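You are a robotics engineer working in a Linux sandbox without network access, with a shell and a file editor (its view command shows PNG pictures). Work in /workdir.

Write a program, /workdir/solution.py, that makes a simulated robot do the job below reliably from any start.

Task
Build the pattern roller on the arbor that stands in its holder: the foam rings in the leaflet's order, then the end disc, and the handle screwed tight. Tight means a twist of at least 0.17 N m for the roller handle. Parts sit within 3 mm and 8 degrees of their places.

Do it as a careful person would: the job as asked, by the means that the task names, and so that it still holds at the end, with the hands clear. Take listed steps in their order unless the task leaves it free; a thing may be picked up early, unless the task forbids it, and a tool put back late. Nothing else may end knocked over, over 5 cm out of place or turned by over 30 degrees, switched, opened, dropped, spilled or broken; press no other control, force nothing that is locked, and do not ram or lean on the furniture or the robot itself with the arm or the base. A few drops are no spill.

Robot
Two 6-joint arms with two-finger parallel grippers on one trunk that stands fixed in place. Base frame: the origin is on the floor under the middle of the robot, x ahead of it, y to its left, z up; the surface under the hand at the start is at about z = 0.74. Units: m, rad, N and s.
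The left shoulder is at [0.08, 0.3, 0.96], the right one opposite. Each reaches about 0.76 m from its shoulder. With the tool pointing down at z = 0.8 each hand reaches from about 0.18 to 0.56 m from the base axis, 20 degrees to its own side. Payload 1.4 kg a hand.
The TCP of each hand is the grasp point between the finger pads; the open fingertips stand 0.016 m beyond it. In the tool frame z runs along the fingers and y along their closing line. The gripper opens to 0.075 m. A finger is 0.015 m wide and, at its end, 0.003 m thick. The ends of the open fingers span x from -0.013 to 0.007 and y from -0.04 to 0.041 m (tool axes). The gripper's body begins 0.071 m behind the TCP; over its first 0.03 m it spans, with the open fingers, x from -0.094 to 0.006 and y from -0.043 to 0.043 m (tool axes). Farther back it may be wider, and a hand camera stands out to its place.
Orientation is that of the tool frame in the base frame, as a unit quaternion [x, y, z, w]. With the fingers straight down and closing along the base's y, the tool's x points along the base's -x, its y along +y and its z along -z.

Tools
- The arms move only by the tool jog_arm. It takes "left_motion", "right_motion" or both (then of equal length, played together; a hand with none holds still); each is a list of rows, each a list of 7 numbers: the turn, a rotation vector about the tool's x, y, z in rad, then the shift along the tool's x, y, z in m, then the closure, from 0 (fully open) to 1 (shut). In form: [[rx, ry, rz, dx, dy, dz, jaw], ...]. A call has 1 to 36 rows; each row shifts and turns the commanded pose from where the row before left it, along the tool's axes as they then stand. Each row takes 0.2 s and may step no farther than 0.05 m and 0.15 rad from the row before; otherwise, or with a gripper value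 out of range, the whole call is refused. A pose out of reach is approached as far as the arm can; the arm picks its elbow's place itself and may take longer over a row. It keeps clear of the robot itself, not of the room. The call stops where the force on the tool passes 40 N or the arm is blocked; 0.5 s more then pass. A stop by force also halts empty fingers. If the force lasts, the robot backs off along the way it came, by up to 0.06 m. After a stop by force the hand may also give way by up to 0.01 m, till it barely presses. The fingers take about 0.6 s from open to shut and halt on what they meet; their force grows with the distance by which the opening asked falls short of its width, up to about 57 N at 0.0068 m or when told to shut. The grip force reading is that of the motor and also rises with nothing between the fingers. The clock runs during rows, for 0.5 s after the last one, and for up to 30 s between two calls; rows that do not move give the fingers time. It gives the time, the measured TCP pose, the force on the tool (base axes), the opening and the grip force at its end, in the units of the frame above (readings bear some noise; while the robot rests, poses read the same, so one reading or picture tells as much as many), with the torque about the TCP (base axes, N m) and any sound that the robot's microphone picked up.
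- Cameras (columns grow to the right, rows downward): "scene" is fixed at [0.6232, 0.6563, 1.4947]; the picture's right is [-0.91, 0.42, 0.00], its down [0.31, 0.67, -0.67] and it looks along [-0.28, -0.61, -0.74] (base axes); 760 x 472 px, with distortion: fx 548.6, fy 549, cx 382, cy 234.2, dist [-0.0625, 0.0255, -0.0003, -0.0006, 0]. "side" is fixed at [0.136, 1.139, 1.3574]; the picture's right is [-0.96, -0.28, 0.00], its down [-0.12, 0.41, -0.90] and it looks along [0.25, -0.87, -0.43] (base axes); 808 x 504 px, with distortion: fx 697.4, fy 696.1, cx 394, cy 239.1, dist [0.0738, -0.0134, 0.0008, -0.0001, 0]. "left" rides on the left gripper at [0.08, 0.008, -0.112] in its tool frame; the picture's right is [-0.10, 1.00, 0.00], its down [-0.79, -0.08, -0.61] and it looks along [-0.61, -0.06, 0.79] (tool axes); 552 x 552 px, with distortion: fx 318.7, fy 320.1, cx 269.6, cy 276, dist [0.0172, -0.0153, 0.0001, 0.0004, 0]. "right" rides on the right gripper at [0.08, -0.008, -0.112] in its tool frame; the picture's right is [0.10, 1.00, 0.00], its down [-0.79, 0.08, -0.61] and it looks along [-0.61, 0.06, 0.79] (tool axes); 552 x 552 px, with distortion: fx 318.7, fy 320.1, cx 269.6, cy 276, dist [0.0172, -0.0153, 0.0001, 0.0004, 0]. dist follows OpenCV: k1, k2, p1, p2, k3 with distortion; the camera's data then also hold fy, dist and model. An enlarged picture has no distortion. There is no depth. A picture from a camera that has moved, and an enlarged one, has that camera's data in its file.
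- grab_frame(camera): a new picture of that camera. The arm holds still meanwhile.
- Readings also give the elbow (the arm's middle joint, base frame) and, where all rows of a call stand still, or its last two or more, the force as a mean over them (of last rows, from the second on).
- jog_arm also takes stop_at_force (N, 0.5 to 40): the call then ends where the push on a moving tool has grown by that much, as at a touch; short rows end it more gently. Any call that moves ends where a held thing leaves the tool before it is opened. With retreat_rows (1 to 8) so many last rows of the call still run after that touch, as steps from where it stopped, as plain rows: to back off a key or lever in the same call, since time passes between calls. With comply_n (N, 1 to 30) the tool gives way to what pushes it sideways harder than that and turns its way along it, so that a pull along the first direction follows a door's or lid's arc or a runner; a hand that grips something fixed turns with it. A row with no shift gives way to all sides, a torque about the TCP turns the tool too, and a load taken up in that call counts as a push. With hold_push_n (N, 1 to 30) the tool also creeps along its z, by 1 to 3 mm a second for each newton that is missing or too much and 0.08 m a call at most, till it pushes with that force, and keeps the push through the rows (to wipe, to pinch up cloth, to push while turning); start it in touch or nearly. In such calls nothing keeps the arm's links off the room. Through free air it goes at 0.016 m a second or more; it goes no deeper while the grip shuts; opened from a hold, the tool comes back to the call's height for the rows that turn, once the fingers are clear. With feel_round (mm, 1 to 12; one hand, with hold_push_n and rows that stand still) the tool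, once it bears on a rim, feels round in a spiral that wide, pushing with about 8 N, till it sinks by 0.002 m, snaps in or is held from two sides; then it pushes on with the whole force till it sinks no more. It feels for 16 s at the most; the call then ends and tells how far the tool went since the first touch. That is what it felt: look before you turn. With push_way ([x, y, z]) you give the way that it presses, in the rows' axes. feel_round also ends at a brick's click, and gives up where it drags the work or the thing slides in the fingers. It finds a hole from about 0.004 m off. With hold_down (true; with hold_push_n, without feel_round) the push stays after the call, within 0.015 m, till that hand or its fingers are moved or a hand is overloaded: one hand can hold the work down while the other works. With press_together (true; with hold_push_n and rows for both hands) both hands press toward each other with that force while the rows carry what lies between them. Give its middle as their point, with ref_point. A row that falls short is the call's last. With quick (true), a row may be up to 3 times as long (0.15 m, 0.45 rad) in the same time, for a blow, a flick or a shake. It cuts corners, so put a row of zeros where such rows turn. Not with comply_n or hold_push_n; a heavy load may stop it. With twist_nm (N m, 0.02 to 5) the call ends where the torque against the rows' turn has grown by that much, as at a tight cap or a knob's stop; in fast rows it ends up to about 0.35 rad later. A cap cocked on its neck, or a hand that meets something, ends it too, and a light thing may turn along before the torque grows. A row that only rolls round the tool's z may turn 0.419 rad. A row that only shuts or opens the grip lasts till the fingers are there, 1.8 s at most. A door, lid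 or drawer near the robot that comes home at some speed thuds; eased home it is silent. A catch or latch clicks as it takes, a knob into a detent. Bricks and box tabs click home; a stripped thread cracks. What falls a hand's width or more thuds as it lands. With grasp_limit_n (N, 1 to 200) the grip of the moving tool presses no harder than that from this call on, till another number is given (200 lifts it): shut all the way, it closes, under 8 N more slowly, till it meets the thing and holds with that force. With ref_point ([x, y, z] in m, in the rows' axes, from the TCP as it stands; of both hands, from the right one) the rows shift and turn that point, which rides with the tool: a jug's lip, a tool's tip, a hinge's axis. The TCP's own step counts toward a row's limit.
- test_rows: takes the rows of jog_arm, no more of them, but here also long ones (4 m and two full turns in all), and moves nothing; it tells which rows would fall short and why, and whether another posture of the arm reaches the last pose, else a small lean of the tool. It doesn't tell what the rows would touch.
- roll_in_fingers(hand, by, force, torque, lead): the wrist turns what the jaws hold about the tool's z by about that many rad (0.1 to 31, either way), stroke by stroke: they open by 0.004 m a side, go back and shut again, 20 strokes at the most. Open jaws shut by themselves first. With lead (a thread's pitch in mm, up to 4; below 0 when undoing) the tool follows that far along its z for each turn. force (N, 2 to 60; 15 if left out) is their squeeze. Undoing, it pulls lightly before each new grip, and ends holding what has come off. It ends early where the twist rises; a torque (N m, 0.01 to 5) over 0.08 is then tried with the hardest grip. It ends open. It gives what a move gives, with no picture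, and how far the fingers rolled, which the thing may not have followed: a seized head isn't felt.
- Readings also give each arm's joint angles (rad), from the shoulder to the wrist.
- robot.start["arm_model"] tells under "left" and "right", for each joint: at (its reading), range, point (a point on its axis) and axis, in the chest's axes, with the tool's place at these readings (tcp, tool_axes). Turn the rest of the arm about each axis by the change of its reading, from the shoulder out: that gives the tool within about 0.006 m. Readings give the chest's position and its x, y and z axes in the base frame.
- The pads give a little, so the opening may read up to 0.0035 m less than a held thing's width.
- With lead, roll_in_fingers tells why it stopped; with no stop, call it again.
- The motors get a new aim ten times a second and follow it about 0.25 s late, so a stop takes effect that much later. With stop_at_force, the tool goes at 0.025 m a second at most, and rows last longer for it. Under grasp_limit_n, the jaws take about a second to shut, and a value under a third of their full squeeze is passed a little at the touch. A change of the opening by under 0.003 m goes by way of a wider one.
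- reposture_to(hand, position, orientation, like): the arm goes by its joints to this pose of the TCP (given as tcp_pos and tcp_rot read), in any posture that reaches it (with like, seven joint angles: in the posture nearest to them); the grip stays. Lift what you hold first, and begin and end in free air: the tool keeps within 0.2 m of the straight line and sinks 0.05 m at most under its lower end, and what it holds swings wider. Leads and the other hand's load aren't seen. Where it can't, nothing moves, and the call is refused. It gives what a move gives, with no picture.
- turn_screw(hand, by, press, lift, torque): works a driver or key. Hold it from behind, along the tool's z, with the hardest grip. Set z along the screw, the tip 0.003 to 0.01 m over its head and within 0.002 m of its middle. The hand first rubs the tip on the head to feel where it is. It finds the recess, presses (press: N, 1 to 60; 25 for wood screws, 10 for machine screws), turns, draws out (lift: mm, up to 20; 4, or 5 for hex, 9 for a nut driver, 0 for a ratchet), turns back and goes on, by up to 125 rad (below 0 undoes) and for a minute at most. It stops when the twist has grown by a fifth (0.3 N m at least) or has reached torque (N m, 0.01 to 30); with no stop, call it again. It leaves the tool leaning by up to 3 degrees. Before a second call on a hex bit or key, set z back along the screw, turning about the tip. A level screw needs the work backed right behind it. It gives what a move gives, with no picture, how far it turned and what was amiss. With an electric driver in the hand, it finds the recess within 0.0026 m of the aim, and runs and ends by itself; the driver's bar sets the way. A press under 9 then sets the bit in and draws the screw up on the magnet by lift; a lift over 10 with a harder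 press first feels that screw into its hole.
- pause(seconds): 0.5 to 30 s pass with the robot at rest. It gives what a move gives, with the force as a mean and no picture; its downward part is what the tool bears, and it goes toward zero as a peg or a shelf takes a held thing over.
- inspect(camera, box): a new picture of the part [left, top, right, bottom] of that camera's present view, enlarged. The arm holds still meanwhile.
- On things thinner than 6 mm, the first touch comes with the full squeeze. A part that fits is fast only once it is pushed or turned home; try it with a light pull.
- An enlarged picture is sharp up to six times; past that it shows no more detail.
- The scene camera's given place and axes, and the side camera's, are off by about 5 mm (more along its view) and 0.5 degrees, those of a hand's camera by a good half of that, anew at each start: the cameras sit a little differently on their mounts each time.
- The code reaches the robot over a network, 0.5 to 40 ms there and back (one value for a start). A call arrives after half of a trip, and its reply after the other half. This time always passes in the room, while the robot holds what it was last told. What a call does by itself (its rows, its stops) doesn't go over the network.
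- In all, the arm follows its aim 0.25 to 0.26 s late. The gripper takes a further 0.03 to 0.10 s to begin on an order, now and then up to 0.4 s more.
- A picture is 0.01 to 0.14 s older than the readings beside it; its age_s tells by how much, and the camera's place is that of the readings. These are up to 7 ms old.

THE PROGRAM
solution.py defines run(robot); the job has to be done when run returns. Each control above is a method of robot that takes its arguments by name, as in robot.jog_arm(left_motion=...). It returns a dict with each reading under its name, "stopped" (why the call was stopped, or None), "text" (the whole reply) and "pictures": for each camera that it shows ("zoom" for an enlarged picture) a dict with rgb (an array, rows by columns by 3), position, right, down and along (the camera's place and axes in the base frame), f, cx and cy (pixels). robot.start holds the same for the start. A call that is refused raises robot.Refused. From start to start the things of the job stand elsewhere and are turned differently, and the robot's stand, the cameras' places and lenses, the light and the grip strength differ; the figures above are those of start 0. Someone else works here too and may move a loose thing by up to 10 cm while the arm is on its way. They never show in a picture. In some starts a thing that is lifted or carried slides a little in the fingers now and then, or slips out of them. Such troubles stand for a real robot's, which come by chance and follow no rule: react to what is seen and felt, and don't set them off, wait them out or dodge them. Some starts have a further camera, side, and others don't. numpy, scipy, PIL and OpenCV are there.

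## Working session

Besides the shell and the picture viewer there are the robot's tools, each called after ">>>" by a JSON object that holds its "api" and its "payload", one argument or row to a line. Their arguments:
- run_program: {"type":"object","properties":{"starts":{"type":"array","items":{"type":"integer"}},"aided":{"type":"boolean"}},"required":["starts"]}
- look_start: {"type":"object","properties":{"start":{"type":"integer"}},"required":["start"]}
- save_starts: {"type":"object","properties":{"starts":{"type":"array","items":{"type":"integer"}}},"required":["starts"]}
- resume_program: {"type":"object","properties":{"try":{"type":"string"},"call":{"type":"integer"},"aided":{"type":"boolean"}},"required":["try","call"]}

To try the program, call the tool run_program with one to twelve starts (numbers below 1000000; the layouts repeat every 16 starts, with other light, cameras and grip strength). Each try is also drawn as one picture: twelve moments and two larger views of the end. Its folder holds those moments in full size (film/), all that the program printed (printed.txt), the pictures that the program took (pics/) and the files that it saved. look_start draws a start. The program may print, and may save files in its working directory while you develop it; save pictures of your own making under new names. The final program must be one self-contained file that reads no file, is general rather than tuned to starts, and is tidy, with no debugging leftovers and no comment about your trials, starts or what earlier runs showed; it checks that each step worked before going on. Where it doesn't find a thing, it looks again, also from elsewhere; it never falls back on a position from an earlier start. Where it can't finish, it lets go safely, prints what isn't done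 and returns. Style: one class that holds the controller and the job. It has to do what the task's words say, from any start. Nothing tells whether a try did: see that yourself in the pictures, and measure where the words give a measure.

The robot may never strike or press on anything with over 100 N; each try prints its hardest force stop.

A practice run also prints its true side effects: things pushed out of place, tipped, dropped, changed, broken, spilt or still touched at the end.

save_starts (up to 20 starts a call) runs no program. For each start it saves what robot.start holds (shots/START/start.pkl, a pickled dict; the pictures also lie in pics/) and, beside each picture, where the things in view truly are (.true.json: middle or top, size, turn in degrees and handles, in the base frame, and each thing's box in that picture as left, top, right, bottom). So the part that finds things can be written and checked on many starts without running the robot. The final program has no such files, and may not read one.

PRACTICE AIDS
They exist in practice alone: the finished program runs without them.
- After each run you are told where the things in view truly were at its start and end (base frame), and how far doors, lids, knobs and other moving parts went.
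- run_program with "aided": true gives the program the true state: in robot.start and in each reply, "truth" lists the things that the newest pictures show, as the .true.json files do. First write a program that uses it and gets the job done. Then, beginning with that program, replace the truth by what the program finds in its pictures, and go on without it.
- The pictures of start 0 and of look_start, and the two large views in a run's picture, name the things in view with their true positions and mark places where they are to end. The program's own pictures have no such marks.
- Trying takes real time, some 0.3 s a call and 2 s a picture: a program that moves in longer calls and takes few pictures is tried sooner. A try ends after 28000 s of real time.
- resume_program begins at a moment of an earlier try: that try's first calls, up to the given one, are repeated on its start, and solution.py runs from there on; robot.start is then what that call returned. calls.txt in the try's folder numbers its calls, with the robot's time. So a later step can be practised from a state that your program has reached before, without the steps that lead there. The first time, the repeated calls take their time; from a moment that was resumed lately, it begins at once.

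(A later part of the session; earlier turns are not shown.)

```bash
cd /workdir && ls && wc -l src/*.py && cat src/a_head.py
```

```text
__pycache__
build.py
cal1.py
cal2.py
cal3.py
col1.py
core.py
dev.py
draw.py
geo1.py
kin.py
mont.py
pics
pnp0.py
runs
shots
solution.py
src
start0
t_fing.py
t_geo.py
t_scene.py
tmp
vis.py
x1.py
xlib.py
  167 src/a_head.py
  166 src/b_est.py
  282 src/c_see.py
  221 src/d_move.py
   88 src/e_survey.py
   98 src/f_job.py
 1022 total
"""Builds the pattern roller: seven foam rings, the end disc and the handle, screwed tight.

One Kalman filter holds the errors of the arms and cameras and the pose of every part. It is fed by
fitting the parts' edges to pictures. Poses are 4 x 4 matrices; a small change of a pose is six
numbers, the turn and then the shift. A part's frame lies in the middle of its underside.
"""
import functools
import itertools
from types import SimpleNamespace as Record

import cv2
import numpy as np
from numpy.linalg import inv, norm, solve
from scipy.spatial import ConvexHull
from scipy.spatial.transform import Rotation

HANDS = ("left", "right")
JOINTS = [0, 1, 3, 4, 5, 6]
UP = np.array([0.0, 0.0, 1.0])
TABLE = 0.74

LEAFLET = ("dotted", "ribbed", "diamond", "striped", "diamond", "ribbed", "dotted")
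HUES = {"dotted": (189, 24, 0.35), "ribbed": (46, 13, 0.58), "diamond": (334, 22, 0.35), "striped": (262, 24, 0.3)}
RING_HEIGHT, DISC_HEIGHT, HANDLE_HEIGHT = 0.016, 0.010, 0.060
FLANGE, SHAFT_TOP, STUD_TOP = 0.071, 0.182, 0.208
PITCH = 0.00125
POSTS = {"ring": [(0.024, RING_HEIGHT)], "disc": [(0.02, DISC_HEIGHT)], "handle": [(0.014, HANDLE_HEIGHT)],
         "holder": [(0.05, 0.007), (0.026, FLANGE)], "arbor": [(0.01, STUD_TOP)]}
ARBOR_PLAY = np.array([0.004, 0.004, 0.012, 0.0003, 0.0003, 0.0002])
CLUTTER_HEIGHT = 0.06

PLATFORM = np.array([[0.0, 0.0, 0.865], [0.185, 0.46, 0.032]])
DRAG = np.array([0.006, 0.02, 0.02, 0.02, 0.013, 0.014])
SLACK = np.array([0.002, 0.0015, 0.0015, 0.0025, 0.003, 0.0035])
SLACK_TRAVEL = np.array([0.02, 0.3, 0.3, 0.3, 0.03, 0.03])
STRETCH = np.array([-9, -9, 0.42, -9, -9, -9])
FINGER_CORNER = np.array([0.0056, 0, 0.016])
FINGER_BALLS = np.array([[x, r, z, r + 0.001] for z, back, r in (
    (0.014, -0.007, 0.002), (0.004, -0.016, 0.003), (-0.008, -0.027, 0.004), (-0.022, -0.04, 0.006),
    (-0.04, -0.056, 0.01), (-0.058, -0.08, 0.014)) for x in np.linspace(back + r, 0.006 - r, 4)])

TILTS = (10, 15, 20, 25, 30, 34, 38, 41, 44, 47, 50, 53)
GRIP_HEIGHT = {"disc": 0.002, "handle": 0.018}
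OPENING = {"disc": 0.06, "handle": 0.048}
HOVER = 0.06
SQUEEZE = 15

CELL = 0.004
GRID = np.stack(np.meshgrid(np.arange(0.05, 0.9, CELL), np.arange(-0.9, 0.9, CELL), [0.0], indexing="ij"), -1)[:, :, 0]


def turn(vector):
    return Rotation.from_rotvec(vector).as_matrix()


def frame(position=(0, 0, 0), rotation=np.eye(3)):
    position = np.asarray(position, float)
    pose = np.zeros(np.broadcast_shapes(position.shape[:-1], rotation.shape[:-2]) + (4, 4))
    pose[..., :3, :3], pose[..., :3, 3], pose[..., 3, 3] = rotation, position, 1
    return pose


def upright(position, yaw):
    return frame(position, turn(np.multiply.outer(yaw, UP)))


def nudge(pose, change):
    return frame(pose[..., :3, 3] + change[..., 3:], turn(change[..., :3]) @ pose[..., :3, :3])


def shifted(pose, shift):
    return frame(pose[..., :3, 3] + shift, pose[..., :3, :3])


def difference(pose, base):
    """The change that nudges base into pose."""
    rotation = pose[..., :3, :3] @ np.swapaxes(base[..., :3, :3], -1, -2)
    return np.concatenate([Rotation.from_matrix(rotation).as_rotvec(), pose[..., :3, 3] - base[..., :3, 3]], -1)


def carry(pose, points):
    return points @ np.swapaxes(pose[..., :3, :3], -1, -2) + pose[..., None, :3, 3]


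def unit(vectors):
    return vectors / np.maximum(norm(vectors, axis=-1, keepdims=True), 1e-12)


def wrap(angle, period=2 * np.pi):
    return (angle + period / 2) % period - period / 2


def yaw_of(pose):
    return np.arctan2(pose[..., 1, 0], pose[..., 0, 0])


def attitude(heading, tilt):
    """The tool's axes with the closing line level and the fingers tilted from straight down toward the heading."""
    return turn(np.multiply.outer(heading, UP)) @ turn(np.multiply.outer(np.pi - tilt, [0, 1, 0]))


def closure(width):
    return float(np.clip(1 - width / 0.075, 0, 1))


def lathe(sides, *profile, phase=0.0):
    """Corners of regular polygons round z, one for each (half width, height) of the profile."""
    angles = (np.arange(sides) + 0.5) * 2 * np.pi / sides + phase
    grow = 1 / np.cos(np.pi / sides) if sides < 12 else 1.001
    return np.array([[r * grow * np.cos(a), r * grow * np.sin(a), z] for r, z in profile for a in angles])


def edge_samples(start, end, face_a, face_b):
    """Rows of point, direction and the normals of the two faces, about one for each millimetre."""
    count = max(1, round(norm(end - start) / 0.001))
    return [np.r_[start + (end - start) * (i + 0.5) / count, unit(end - start), face_a, face_b] for i in range(count)]


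def shape(solids, hole=None, core=(), keep=None):
    """A model made of convex solids. core: points that show its colour; keep: picks the edges to use."""
    planes, balls, rows = [], [], []
    for corners in solids:
        hull = ConvexHull(corners)
        planes.append(np.unique(hull.equations.round(7), axis=0))
        balls.append(np.r_[corners.mean(0), norm(corners - corners.mean(0), axis=1).max()])
        for a, k in np.ndindex(hull.neighbors.shape):
            b = hull.neighbors[a, k]
            if a < b and hull.equations[a, :3] @ hull.equations[b, :3] < 0.9999:
                ends = corners[np.delete(hull.simplices[a], k)]
                rows += edge_samples(*ends, hull.equations[a, :3], hull.equations[b, :3])
    for rim, face in hole or ():
        for start, end in zip(rim, np.roll(rim, 1, 0)):
            rows += edge_samples(start, end, face, face / 2)
    rows = np.array(rows)
    return Record(planes=planes, balls=np.array(balls), edges=rows[keep(rows)] if keep else rows,
                  core=np.array(core, float).reshape(-1, 3))


def part_shapes():
    ring = shape([lathe(48, (0.0225, 0), (0.0225, RING_HEIGHT))],
                 [(lathe(4, (0.00725, RING_HEIGHT)), UP), (lathe(4, (0.00725, 0)), -UP)],
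                 lathe(16, (0.018, 0.011)), lambda rows: abs(rows[:, 5]) < 0.5)
    return {
        **dict.fromkeys(HUES, ring),
        "disc": shape([lathe(48, (0.02, 0), (0.02, DISC_HEIGHT))],
                      [(lathe(36, (0.0045, DISC_HEIGHT)), UP), (lathe(36, (0.0045, 0)), -UP)],
                      lathe(16, (0.015, 0.006))),
        "handle": shape([lathe(6, (0.01, 0), (0.012, 0.002), (0.012, 0.058), (0.01, HANDLE_HEIGHT))],
                        [(lathe(36, (0.004, 0)), -UP)], lathe(6, (0.007, 0.008), (0.007, 0.03), (0.007, 0.052))),
        "holder": shape([lathe(4, (0.04, 0), (0.04, 0.006)), lathe(6, (0.0222, 0.006), (0.0222, 0.048)),
                         lathe(6, (0.012, 0.048), (0.012, 0.066)), lathe(48, (0.02, 0.066), (0.02, FLANGE))],
                        core=np.r_[lathe(4, (0.026, 0.006)), lathe(12, (0.035, 0.006))]),
        "arbor": shape([lathe(4, (0.007, FLANGE), (0.007, SHAFT_TOP - 0.003), (0.004, SHAFT_TOP)),
                        lathe(24, (0.0039, SHAFT_TOP), (0.0039, STUD_TOP - 0.002), (0.0028, STUD_TOP))]),
    }


@functools.cache
def finger_shape(width):
    """Both fingers at this opening, in the tool's frame. The outline of their tips serves as edges."""
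    cuts = [np.array([[x, width / 2 + y, z] for x in (back, 0.0056) for y in (inner, outer)])
            for z, back, inner, outer in ((0.0159, -0.0057, 0.0004, 0.0033), (-0.013, -0.031, 0.001, 0.0085),
                                          (-0.068, -0.08, 0.003, 0.032))]
    return shape([np.r_[cuts[i], cuts[i + 1]] * [1, side, 1] for i in (0, 1) for side in (-1, 1)],
                 keep=lambda rows: (rows[:, 2] > -0.012) & ((rows[:, 0] < 0.0055) | (abs(rows[:, 1]) > width / 2 + 0.0012)))
```

```bash
cd /workdir && cat src/b_est.py src/d_move.py
```

```text
class RollerBuilder:
    """The controller and the job."""

    def __init__(self, robot):
        self.robot = robot
        self.random = np.random.default_rng(0)
        self.shapes = part_shapes()
        self.x, self.cov, self.slots = np.zeros(0), np.zeros((0, 0)), {}
        self.things, self.arms = {}, {}
        self.lenses = {name: self.lens(picture) for name, picture in robot.start["pictures"].items()}
        self.fixed_cameras = [name for name in ("scene", "side") if name in self.lenses]
        for name in self.fixed_cameras:
            self.add_state(name, [0.012] * 3 + [0.008] * 3)
        for hand in HANDS:
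            self.add_arm(hand)
        for name in ("holder", "arbor", "disc", "handle"):
            self.add_thing(name, name, self.shapes[name])
        self.rings = [f"{kind} ring {LEAFLET[:i].count(kind) + 1}" for i, kind in enumerate(LEAFLET)]
        for name, kind in zip(self.rings, LEAFLET):
            self.add_thing(name, kind, self.shapes[kind])
        self.parts, self.stack = self.rings + ["disc", "handle"], []
        self.bare, self.room = np.zeros(GRID.shape[:2], np.uint8), np.zeros(GRID.shape[:2])
        self.reply = robot.start

    # ----- what is known: the filter -----

    def add_state(self, name, spread):
        self.slots[name] = np.arange(len(self.x), len(self.x) + len(spread))
        self.x = np.r_[self.x, np.zeros(len(spread))]
        self.cov = np.diag(np.r_[np.diag(self.cov), np.square(spread)])

    def add_thing(self, name, kind, model, parent=None, pose=None):
        self.things[name] = Record(kind=kind, shape=model, parent=parent, pose=pose)
        self.add_state(name, np.zeros(6))

    def add_arm(self, hand):
        start = self.robot.start
        model = start["arm_model"][hand]
        chest = frame(start["chest position"], np.array(start["chest axes"], float).T)
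        tool = chest @ frame(model["tcp"], Rotation.from_matrix(np.array(model["tool_axes"]).T).as_matrix())
        angles = np.array(model["at"])[JOINTS]
        self.arms[hand] = Record(
            zero=angles, limits=np.array(model["range"])[JOINTS], tool=tool,
            points=carry(chest, np.array(model["point"])[JOINTS]),
            axes=unit(np.array(model["axis"])[JOINTS] @ chest[:3, :3].T),
            mount=inv(tool) @ self.lenses[hand].pose, q=angles, aim=angles, jaw=0.0,
            width=start[hand + "_gripper_width"], held=None, drag=DRAG, rest=None)
        self.add_state(hand + " offsets", [0.015, 0.03, 0.03, 0.05, 0.05, 0.05])
        self.add_state(hand + " sag", [0, 0.04, 0.04, 0.03, 0.03, 0])
        self.add_state(hand + " slack", SLACK)
        self.add_state(hand + " base", [0.01] * 3 + [0.012] * 3)
        self.add_state(hand + " eye", [0.007] * 3 + [0.004] * 3)
        self.add_thing(hand + " fingers", "fingers", finger_shape(0.075), hand, np.eye(4))
        self.arms[hand].body = self.body_of(self.arms[hand])

    def links(self, hand, q):
        """For joint angles (or many sets of them): how each link has moved since the start."""
        arm = self.arms[hand]
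        q = np.asarray(q)
        rotations = turn(((q - arm.zero)[..., None] * arm.axes).reshape(-1, 3)).reshape(q.shape + (3, 3))
        steps = frame(arm.points - (rotations @ arm.points[..., None])[..., 0], rotations)
        for joint in range(1, 6):
            steps[..., joint, :, :] = steps[..., joint - 1, :, :] @ steps[..., joint, :, :]
        return steps

    def forward(self, hand, q):
        """The tool's pose as the motors reckon it, and its change per joint angle."""
        arm, links = self.arms[hand], self.links(hand, q)
        tool = links[..., 5, :, :] @ arm.tool
        axes = (links[..., :3, :3] @ arm.axes[..., None])[..., 0]
        points = (links[..., :3, :3] @ arm.points[..., None])[..., 0] + links[..., :3, 3]
        return tool, np.swapaxes(np.concatenate([axes, np.cross(axes, tool[..., None, :3, 3] - points)], -1), -1, -2)

    def tool(self, hand, q=None, x=None):
        """The tool's true pose at the joint readings q."""
        q = self.arms[hand].q if q is None else q
        x = self.x if x is None else x
        offsets, sag, slack, base = (x[..., self.slots[f"{hand} {name}"]] for name in ("offsets", "sag", "slack", "base"))
        levers = self.forward(hand, q)[1][..., 5, :]
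        foot = frame(self.arms[hand].points[0])
        return nudge(foot, base) @ inv(foot) @ self.forward(hand, q + offsets + slack + sag * levers)[0]

    def pose(self, name, x=None):
        x = self.x if x is None else x
        if name is None:
            return np.eye(4)
        if name in HANDS:
            return self.tool(name, x=x)
        thing = self.things[name]
        return self.pose(thing.parent, x) @ nudge(thing.pose, x[..., self.slots[name]])

    def relative(self, name, base, x=None):
        return inv(self.pose(base, x)) @ self.pose(name, x)

    def eye(self, camera, x=None):
        x = self.x if x is None else x
        if camera in HANDS:
            return self.tool(camera, x=x) @ nudge(self.arms[camera].mount, x[..., self.slots[camera + " eye"]])
        return nudge(self.lenses[camera].pose, x[..., self.slots[camera]])

    def linearise(self, function, x=None):
        """A pose that depends on the state, and its change per state variable."""
        x = self.x if x is None else x
        poses = function(x + 1e-6 * np.eye(len(x) + 1, len(x), -1))
        return poses[0], difference(poses[1:], poses[0]).T / 1e-6

    def doubt(self, name, base):
        slope = self.linearise(lambda x: self.relative(name, base, x))[1]
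        return np.sqrt(np.abs(np.diag(slope @ self.cov @ slope.T)))

    def correct(self, function, seen, weight, pull=np.zeros(6)):
        """Kalman update: the pose function(x) was seen as given, with this information matrix."""
        x = self.x
        for _ in range(3):
            pose, slope = self.linearise(function, x)
            gain = self.cov @ slope.T @ inv(np.eye(6) + weight @ slope @ self.cov @ slope.T)
            x = self.x + gain @ (weight @ (difference(seen, pose) + slope @ (x - self.x)) + pull)
        cov = self.cov - gain @ weight @ slope @ self.cov
        self.x, self.cov = x, (cov + cov.T) / 2

    def loosen(self, name, spread):
        slot = self.slots[name]
        self.cov[slot, slot] += np.square(spread)

    def assume(self, name, parent, pose, spread=np.zeros(6)):
        """Drops what was known of a thing and takes it to be at this pose (None: unknown)."""
        thing, slot = self.things[name], self.slots[name]
        thing.parent, thing.pose = parent, pose
        self.x[slot], self.cov[slot], self.cov[:, slot] = 0, 0, 0
        self.loosen(name, spread)

    def hand_over(self, name, parent):
        """From now on the thing moves with this parent."""
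        pose, slope = self.linearise(lambda x: self.relative(name, parent, x))
        change = np.eye(len(self.x))
        change[self.slots[name]] = slope
        cov = change @ self.cov @ change.T
        self.assume(name, parent, pose)
        self.cov = cov

    def known(self):
        return [name for name, thing in self.things.items() if thing.pose is not None]

    @staticmethod
    def body_of(arm):
        """Balls that cover the arm at its start: the link of each, its middle and its radius."""
        shoulder, elbow, wrist = arm.points[1:4]
        bend = elbow + 0.25 * (wrist - elbow) + 0.04 * unit(np.cross(wrist - elbow, arm.axes[2]))
        rows = [[1, *point, 0.04] for point in np.linspace(shoulder, elbow, 8)]
        rows += [[2, *point, 0.04] for point in np.r_[[elbow], np.linspace(bend, wrist, 7)]]
        rows += [[3, *point, 0.04] for point in (arm.points[4] - 0.015 * arm.tool[:3, 0], (wrist + arm.points[4]) / 2)]
        hand = [[-0.044, 0, z, 0.034] for z in (-0.185, -0.15, -0.115)]
        hand += [[x, y, -0.08, 0.017] for x in np.linspace(-0.08, -0.008, 4) for y in np.linspace(-0.05, 0.05, 5)]
        hand += [[x, arm.mount[1, 3], -0.122, 0.009] for x in np.linspace(-0.005, 0.065, 6)]
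        hand += [[0.088, arm.mount[1, 3], -0.122, 0.018]]
        hand = np.array(hand)
        return np.r_[rows, np.c_[np.full(len(hand), 5), carry(arm.tool, hand[:, :3]), hand[:, 3]]]

    def body(self, hand, q):
        """The middles of the arm's balls at the joint readings q."""
        arm = self.arms[hand]
        links = self.links(hand, q)
        links[..., 5, :, :] = self.tool(hand, q) @ inv(arm.tool)
        links = links[..., arm.body[:, 0].astype(int), :, :]
        return (links[..., :3, :3] @ arm.body[:, 1:4, None])[..., 0] + links[..., :3, 3]

    # ----- moving -----

    def read(self, reply):
        """Takes in the readings of a reply. The joint angles are sharpened by the tool's place."""
        self.reply = reply
        for hand, arm in self.arms.items():
            q = np.array(reply[hand + "_joint angles"])[JOINTS]
            tool, slope = self.forward(hand, q)
            told = frame(reply[hand + "_tcp_pos"], Rotation.from_quat(reply[hand + "_tcp_rot"]).as_matrix())
            weighted = slope.T * [0.1, 0.1, 0.1, 8, 8, 8]
            q = q + solve(weighted @ slope + np.eye(6), weighted @ difference(told, tool))
            moved = np.maximum(abs(q - arm.q) - 0.001, 0)
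            kept, slot = np.exp(-moved / SLACK_TRAVEL - norm(moved)), self.slots[hand + " slack"]
            self.x[slot] *= kept
            self.cov[slot] *= kept[:, None]
            self.cov[:, slot] *= kept
            self.loosen(hand + " slack", SLACK * np.sqrt(1 - kept ** 2))
            arm.q, arm.width = q, reply[hand + "_gripper_width"]
            self.things[hand + " fingers"].shape = finger_shape(round(arm.width, 3))

    def send(self, hand, aims, jaws=None, **options):
        """Commands the tool through the poses of these joint angles. Gives the reason for a stop, or None."""
        arm = self.arms[hand]
        jaws = np.broadcast_to(arm.jaw if jaws is None else jaws, len(aims))
        for first in range(0, len(aims), 36):
            part = slice(first, first + 36)
            poses = self.forward(hand, np.vstack([arm.aim, aims[part]]))[0]
            rows = np.c_[difference(inv(poses[:-1]) @ poses[1:], np.eye(4)), jaws[part]]
            self.read(self.robot.jog_arm(**{hand + "_motion": rows.tolist()}, **options))
            arm.aim, arm.jaw = aims[part][-1], jaws[part][-1]
            if self.reply["stopped"]:
                arm.aim = arm.q
                return self.reply["stopped"]
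        return None

    def lead(self, hand, path, share=1.0):
        """Aims for a path: each joint is led by as much as its friction holds it back."""
        arm = self.arms[hand]
        lead, last, aims = arm.aim - arm.q, arm.q, []
        for q in path:
            moving = abs(q - last) > 0.0008
            lead = np.where(moving, np.sign(q - last) * np.maximum(share * arm.drag, np.minimum(
                np.sign(q - last) * lead, arm.drag)), lead)
            last = np.where(moving, q, last)
            aims.append(last + lead)
        return np.clip(aims, *arm.limits.T)

    def subdivide(self, hand, corners, shift, angle):
        """The path through these joint angles in steps no longer than given, without its first point."""
        path = []
        for start, end in zip(corners[:-1], corners[1:]):
            poses = self.forward(hand, np.linspace(start, end, 9))[0]
            steps = difference(poses[1:], poses[:-1])
            count = 8 * max(norm(steps[:, 3:], axis=1).max() / shift, norm(steps[:, :3], axis=1).max() / angle)
            path += list(np.linspace(start, end, int(max(count, abs(end - start).max() / angle / 1.5)) + 2)[1:])

    def travel(self, hand, corners, jaw=None, step=0.035):
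        """Moves through free air along joint angles and comes to rest."""
        arm = self.arms[hand]
        path = self.subdivide(hand, [arm.q, *corners], step, 0.11)
        before = np.vstack([arm.q, path])[-2]
        path = np.vstack([path[:-1], before + 0.7 * (path[-1] - before), path[-1], path[-1], path[-1]])
        far = abs(path[-1] - arm.q).max() > 0.05
        aims, old_lead = self.lead(hand, path, 0.9 if far else 0.75), arm.aim - arm.q
        stop = self.send(hand, aims, jaw)
        if stop:
            raise RuntimeError(f"the {hand} arm was stopped: {stop}")
        lead = aims[-1] - path[-1]
        if far:
            reversed_joints = (lead * old_lead < -0.5 * arm.drag ** 2) & (abs(path[-1] - before) > 0.003)
            felt = (abs(lead - old_lead) + np.sign(lead) * (path[-1] - arm.q)) / 2
            arm.drag = np.clip(arm.drag + 0.25 * reversed_joints * (felt - arm.drag), 0.3 * DRAG, 2.5 * DRAG)
        arm.aim = arm.q + np.where(abs(lead) > 0.7 * arm.drag, np.sign(lead) * arm.drag, lead)

    def settle(self, hand, pose, within=0.0007, jaw=None, step=0.02):
        """Brings the tool to a nearby pose and works off what friction leaves over."""
        for _ in range(4):
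            q, reached = self.joints_for(hand, pose, self.arms[hand].q)
            if not reached:
                raise RuntimeError(f"a pose is out of the {hand} arm's reach")
            self.travel(hand, [q], jaw, step)
            error = difference(pose, self.tool(hand))
            if norm(error[3:]) < within and norm(error[:3]) < 12 * within:
                break

    def grip(self, hand, width, rows=3, **options):
        return self.send(hand, np.tile(self.arms[hand].aim, (rows, 1)), closure(width), **options)

    # ----- planning -----

    def joints_for(self, hand, poses, seed=None):
        """The joint readings that put the tool truly at the poses, and whether they do."""
        arm = self.arms[hand]
        low, high = np.maximum(arm.limits[:, 0] + 0.04, STRETCH), arm.limits[:, 1] - 0.04
        q = np.broadcast_to([0, 0.6, 1.4, 0.7, 1.57, 0] if seed is None else seed, poses.shape[:-2] + (6,)).copy()
        if seed is None:
            wrist = poses[..., :3, 3] - 0.18 * poses[..., :3, 2] - arm.points[0]
            q[..., 0] = np.arctan2(wrist[..., 1], wrist[..., 0]) * arm.axes[0, 2]
        scale = np.array([0.2, 0.2, 0.2, 1, 1, 1])
        for _ in range(22):
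            error = difference(poses, self.tool(hand, q)) * scale
            if abs(error).max() < 2e-5:
                break
            slope = self.forward(hand, q)[1] * scale[:, None]
            back = np.swapaxes(slope, -1, -2)
            step = solve(back @ slope + 2e-5 * np.eye(6), back @ error[..., None])[..., 0]
            q = np.clip(q + step / np.maximum(1, abs(step).max(-1, keepdims=True) / 0.4), low, high)
        return q, abs(error).max(-1) < 2e-4

    def strain(self, hand, q):
        """Grows as a joint nears its end or the arm its full stretch."""
        low, high = self.arms[hand].limits.T
        room = np.minimum(q - np.maximum(low, STRETCH), high - q)
        return (np.maximum(1 - room / [0.2, 0.2, 0.45, 0.2, 0.3, 0.2], 0) ** 2).sum(-1)

    def posts(self, skip):
        """The known things as upright cylinders: x, y, radius and the height of the top."""
        posts = [[0, 0, 0, 0]]
        for name in self.known():
            thing, pose = self.things[name], self.pose(name)
            if name not in skip and thing.parent not in HANDS:
                for radius, top in POSTS.get(thing.kind, POSTS["ring"]):
                    lean = radius * norm(pose[:2, 2])
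                    posts += [[*point[:2], radius, point[2] + lean]
                              for point in carry(pose, np.outer([1] if lean < 0.002 else [0, 0.5, 1], top * UP))]
        return np.array(posts)

    def clearance(self, hand, q, width=None, skip=()):
        """For sets of joint readings: the least gap to what is known, and to table not seen bare."""
        arm, other = self.arms[hand], HANDS[hand == "left"]
        fingers = FINGER_BALLS + [0, (arm.width if width is None else width) / 2, 0, 0]
        carried = np.r_[fingers, fingers * [1, -1, 1, 1]]
        if arm.held:
            radius, top = POSTS.get(self.things[arm.held].kind, POSTS["ring"])[0]
            rim = carry(self.relative(arm.held, hand), lathe(12, (radius - 0.004, 0.004), (radius - 0.004, top - 0.004)))
            carried = np.r_[carried, np.c_[rim, np.full(len(rim), 0.004)]]
        balls = np.concatenate([self.body(hand, q), carry(self.tool(hand, q), carried[:, :3])], -2)
        radii = np.r_[arm.body[:, 4], carried[:, 3]]
        x, y, z = np.moveaxis(balls, -1, 0)
        gap = norm(np.maximum(abs(balls - PLATFORM[0]) - PLATFORM[1], 0), axis=-1)
        gap[..., :2] = 1
        gap = np.minimum(gap, z - TABLE + 0.1 * ("table" in skip) * (np.arange(len(radii)) >= len(arm.body)))
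        for post_x, post_y, radius, top in self.posts(skip):
            beside, above = np.hypot(x - post_x, y - post_y) - radius, z - top
            gap = np.minimum(gap, np.hypot(np.maximum(beside, 0), np.maximum(above, 0)) + np.minimum(np.maximum(beside, above), 0))
        for middle, radius in zip(self.body(other, self.arms[other].q)[::3], self.arms[other].body[::3, 4]):
            gap = np.minimum(gap, norm(balls - middle, axis=-1) - radius - 0.03)
        gap = np.minimum(gap, norm(balls - self.tool(other)[:3, 3], axis=-1) - 0.06)
        cells = np.clip(((balls - GRID[0, 0])[..., :2] / CELL).astype(int), 0, np.array(self.room.shape) - 1)
        unknown = np.hypot(self.room[cells[..., 0], cells[..., 1]], np.maximum(z - TABLE - CLUTTER_HEIGHT, 0))
        return (gap - radii).min(-1), (unknown - radii).min(-1)

    def route(self, hand, goal, width=None):
        """Joint angles to pass on a clear way to the goal."""
        arm = self.arms[hand]
        ends = np.array([arm.q, goal])
        at_ends = np.array(self.clearance(hand, ends, width))

        def shortfall(corners):
            path = self.subdivide(hand, [arm.q, *corners], 0.012, 0.08)
            from_ends = norm(path[:, None] - ends, axis=-1)
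            wanted = np.minimum((at_ends[:, None] - 0.003 + 0.04 * from_ends).min(-1), [[0.035], [0.02]])
            return np.maximum(wanted - self.clearance(hand, path, width), 0).max(1) @ [1, 0.15]

        def raised(q, by):
            return np.clip(q + by * np.array([0, -0.6, 0.3, 0.1, 0, 0]), arm.limits[:, 0] + 0.05, arm.limits[:, 1] - 0.05)

        ways = [[goal]] + [[raised(q, by) for q, by in zip(ends, lifts) if by] + [goal]
                           for lifts in sorted(itertools.product((0, 0.3, 0.7, 1.2, 1.8), repeat=2), key=sum)[1:]]
        ways += [[raised(q + self.random.normal(size=6) * [0.3, 0.1, 0.05, 0.3, 0.3, 0.3], self.random.uniform(0.5, 1.6))
                  for q in ends] + [goal] for _ in range(40)]
        misses = []
        for way in ways:
            misses.append(shortfall(way))
            if misses[-1] == 0:
                break
        if min(misses) > 0.012:
            raise RuntimeError(f"the {hand} arm has no clear way")
        return ways[int(np.argmin(misses))]

    def go(self, hand, goal, width=None):
        self.travel(hand, self.route(hand, goal, width), None if width is None else closure(width))

    def bearing(self, hand, point):
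        """The direction from the arm's foot to a point."""
        away = point - self.arms[hand].points[0]
        return np.arctan2(away[..., 1], away[..., 0])

    def park(self, hand):
        """Folds the arm high and to its own side, where it hides least from the scene camera."""
        arm = self.arms[hand]
        if arm.rest is None:
            outward = np.sign(arm.points[0, 1]) * arm.axes[0, 2]
            choices = [np.array([outward * swing, lean, 1.75 - lean, 1.0, 1.57, 0])
                       for swing in (0.7, 0.3, 1.1, 1.5) for lean in (-0.2, -0.6)]
            middle = self.pose("holder")[:3, 3] if "holder" in self.known() else np.array([0.45, 0, TABLE])
            area = GRID[::8, ::8].reshape(-1, 3)
            back = inv(self.eye("scene"))
            area = carry(back, area[(norm(area - middle, axis=1) < 0.33) & (area[:, 0] > 0.2)])
            arm.rest = min(choices, key=lambda q: self.hidden(
                area, [], np.c_[carry(back, self.body(hand, q)), arm.body[:, 4] + 0.03]).sum())
        if abs(arm.rest - arm.q).max() > 0.1:
            self.go(hand, arm.rest)

    def vantage(self, hand, target, distance, swing=0.0, slant=0.95):
        """Takes the hand's camera to where it sees the target, from about this far, this side and this high."""
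        arm = self.arms[hand]
        wishes = np.array(list(itertools.product((0.8, 1, 1.25, 1.6), (-0.6, -0.3, 0, 0.3, 0.6), (-0.4, -0.2, 0, 0.2, 0.4))))
        heading, slants = self.bearing(hand, target) + swing + wishes[:, 1], slant + wishes[:, 2]
        sight = np.c_[np.cos(heading) * np.cos(slants), np.sin(heading) * np.cos(slants), -np.sin(slants)]
        rotations = attitude(heading, 1.28 - slants)
        q, reached = self.joints_for(hand, frame(target - distance * wishes[:, :1] * sight - rotations @ arm.mount[:3, 3], rotations))
        usable = reached & (np.minimum(*self.clearance(hand, q)) > 0.04)
        if "holder" not in self.known():
            usable &= self.tool(hand, q)[:, 2, 3] > TABLE + STUD_TOP + 0.07
        cost = ((wishes - [1, 0, 0]) ** 2).sum(1) + 0.3 * self.strain(hand, q)
        if usable.any():
            self.go(hand, q[np.where(usable, cost, np.inf).argmin()])
        return usable.any()
```

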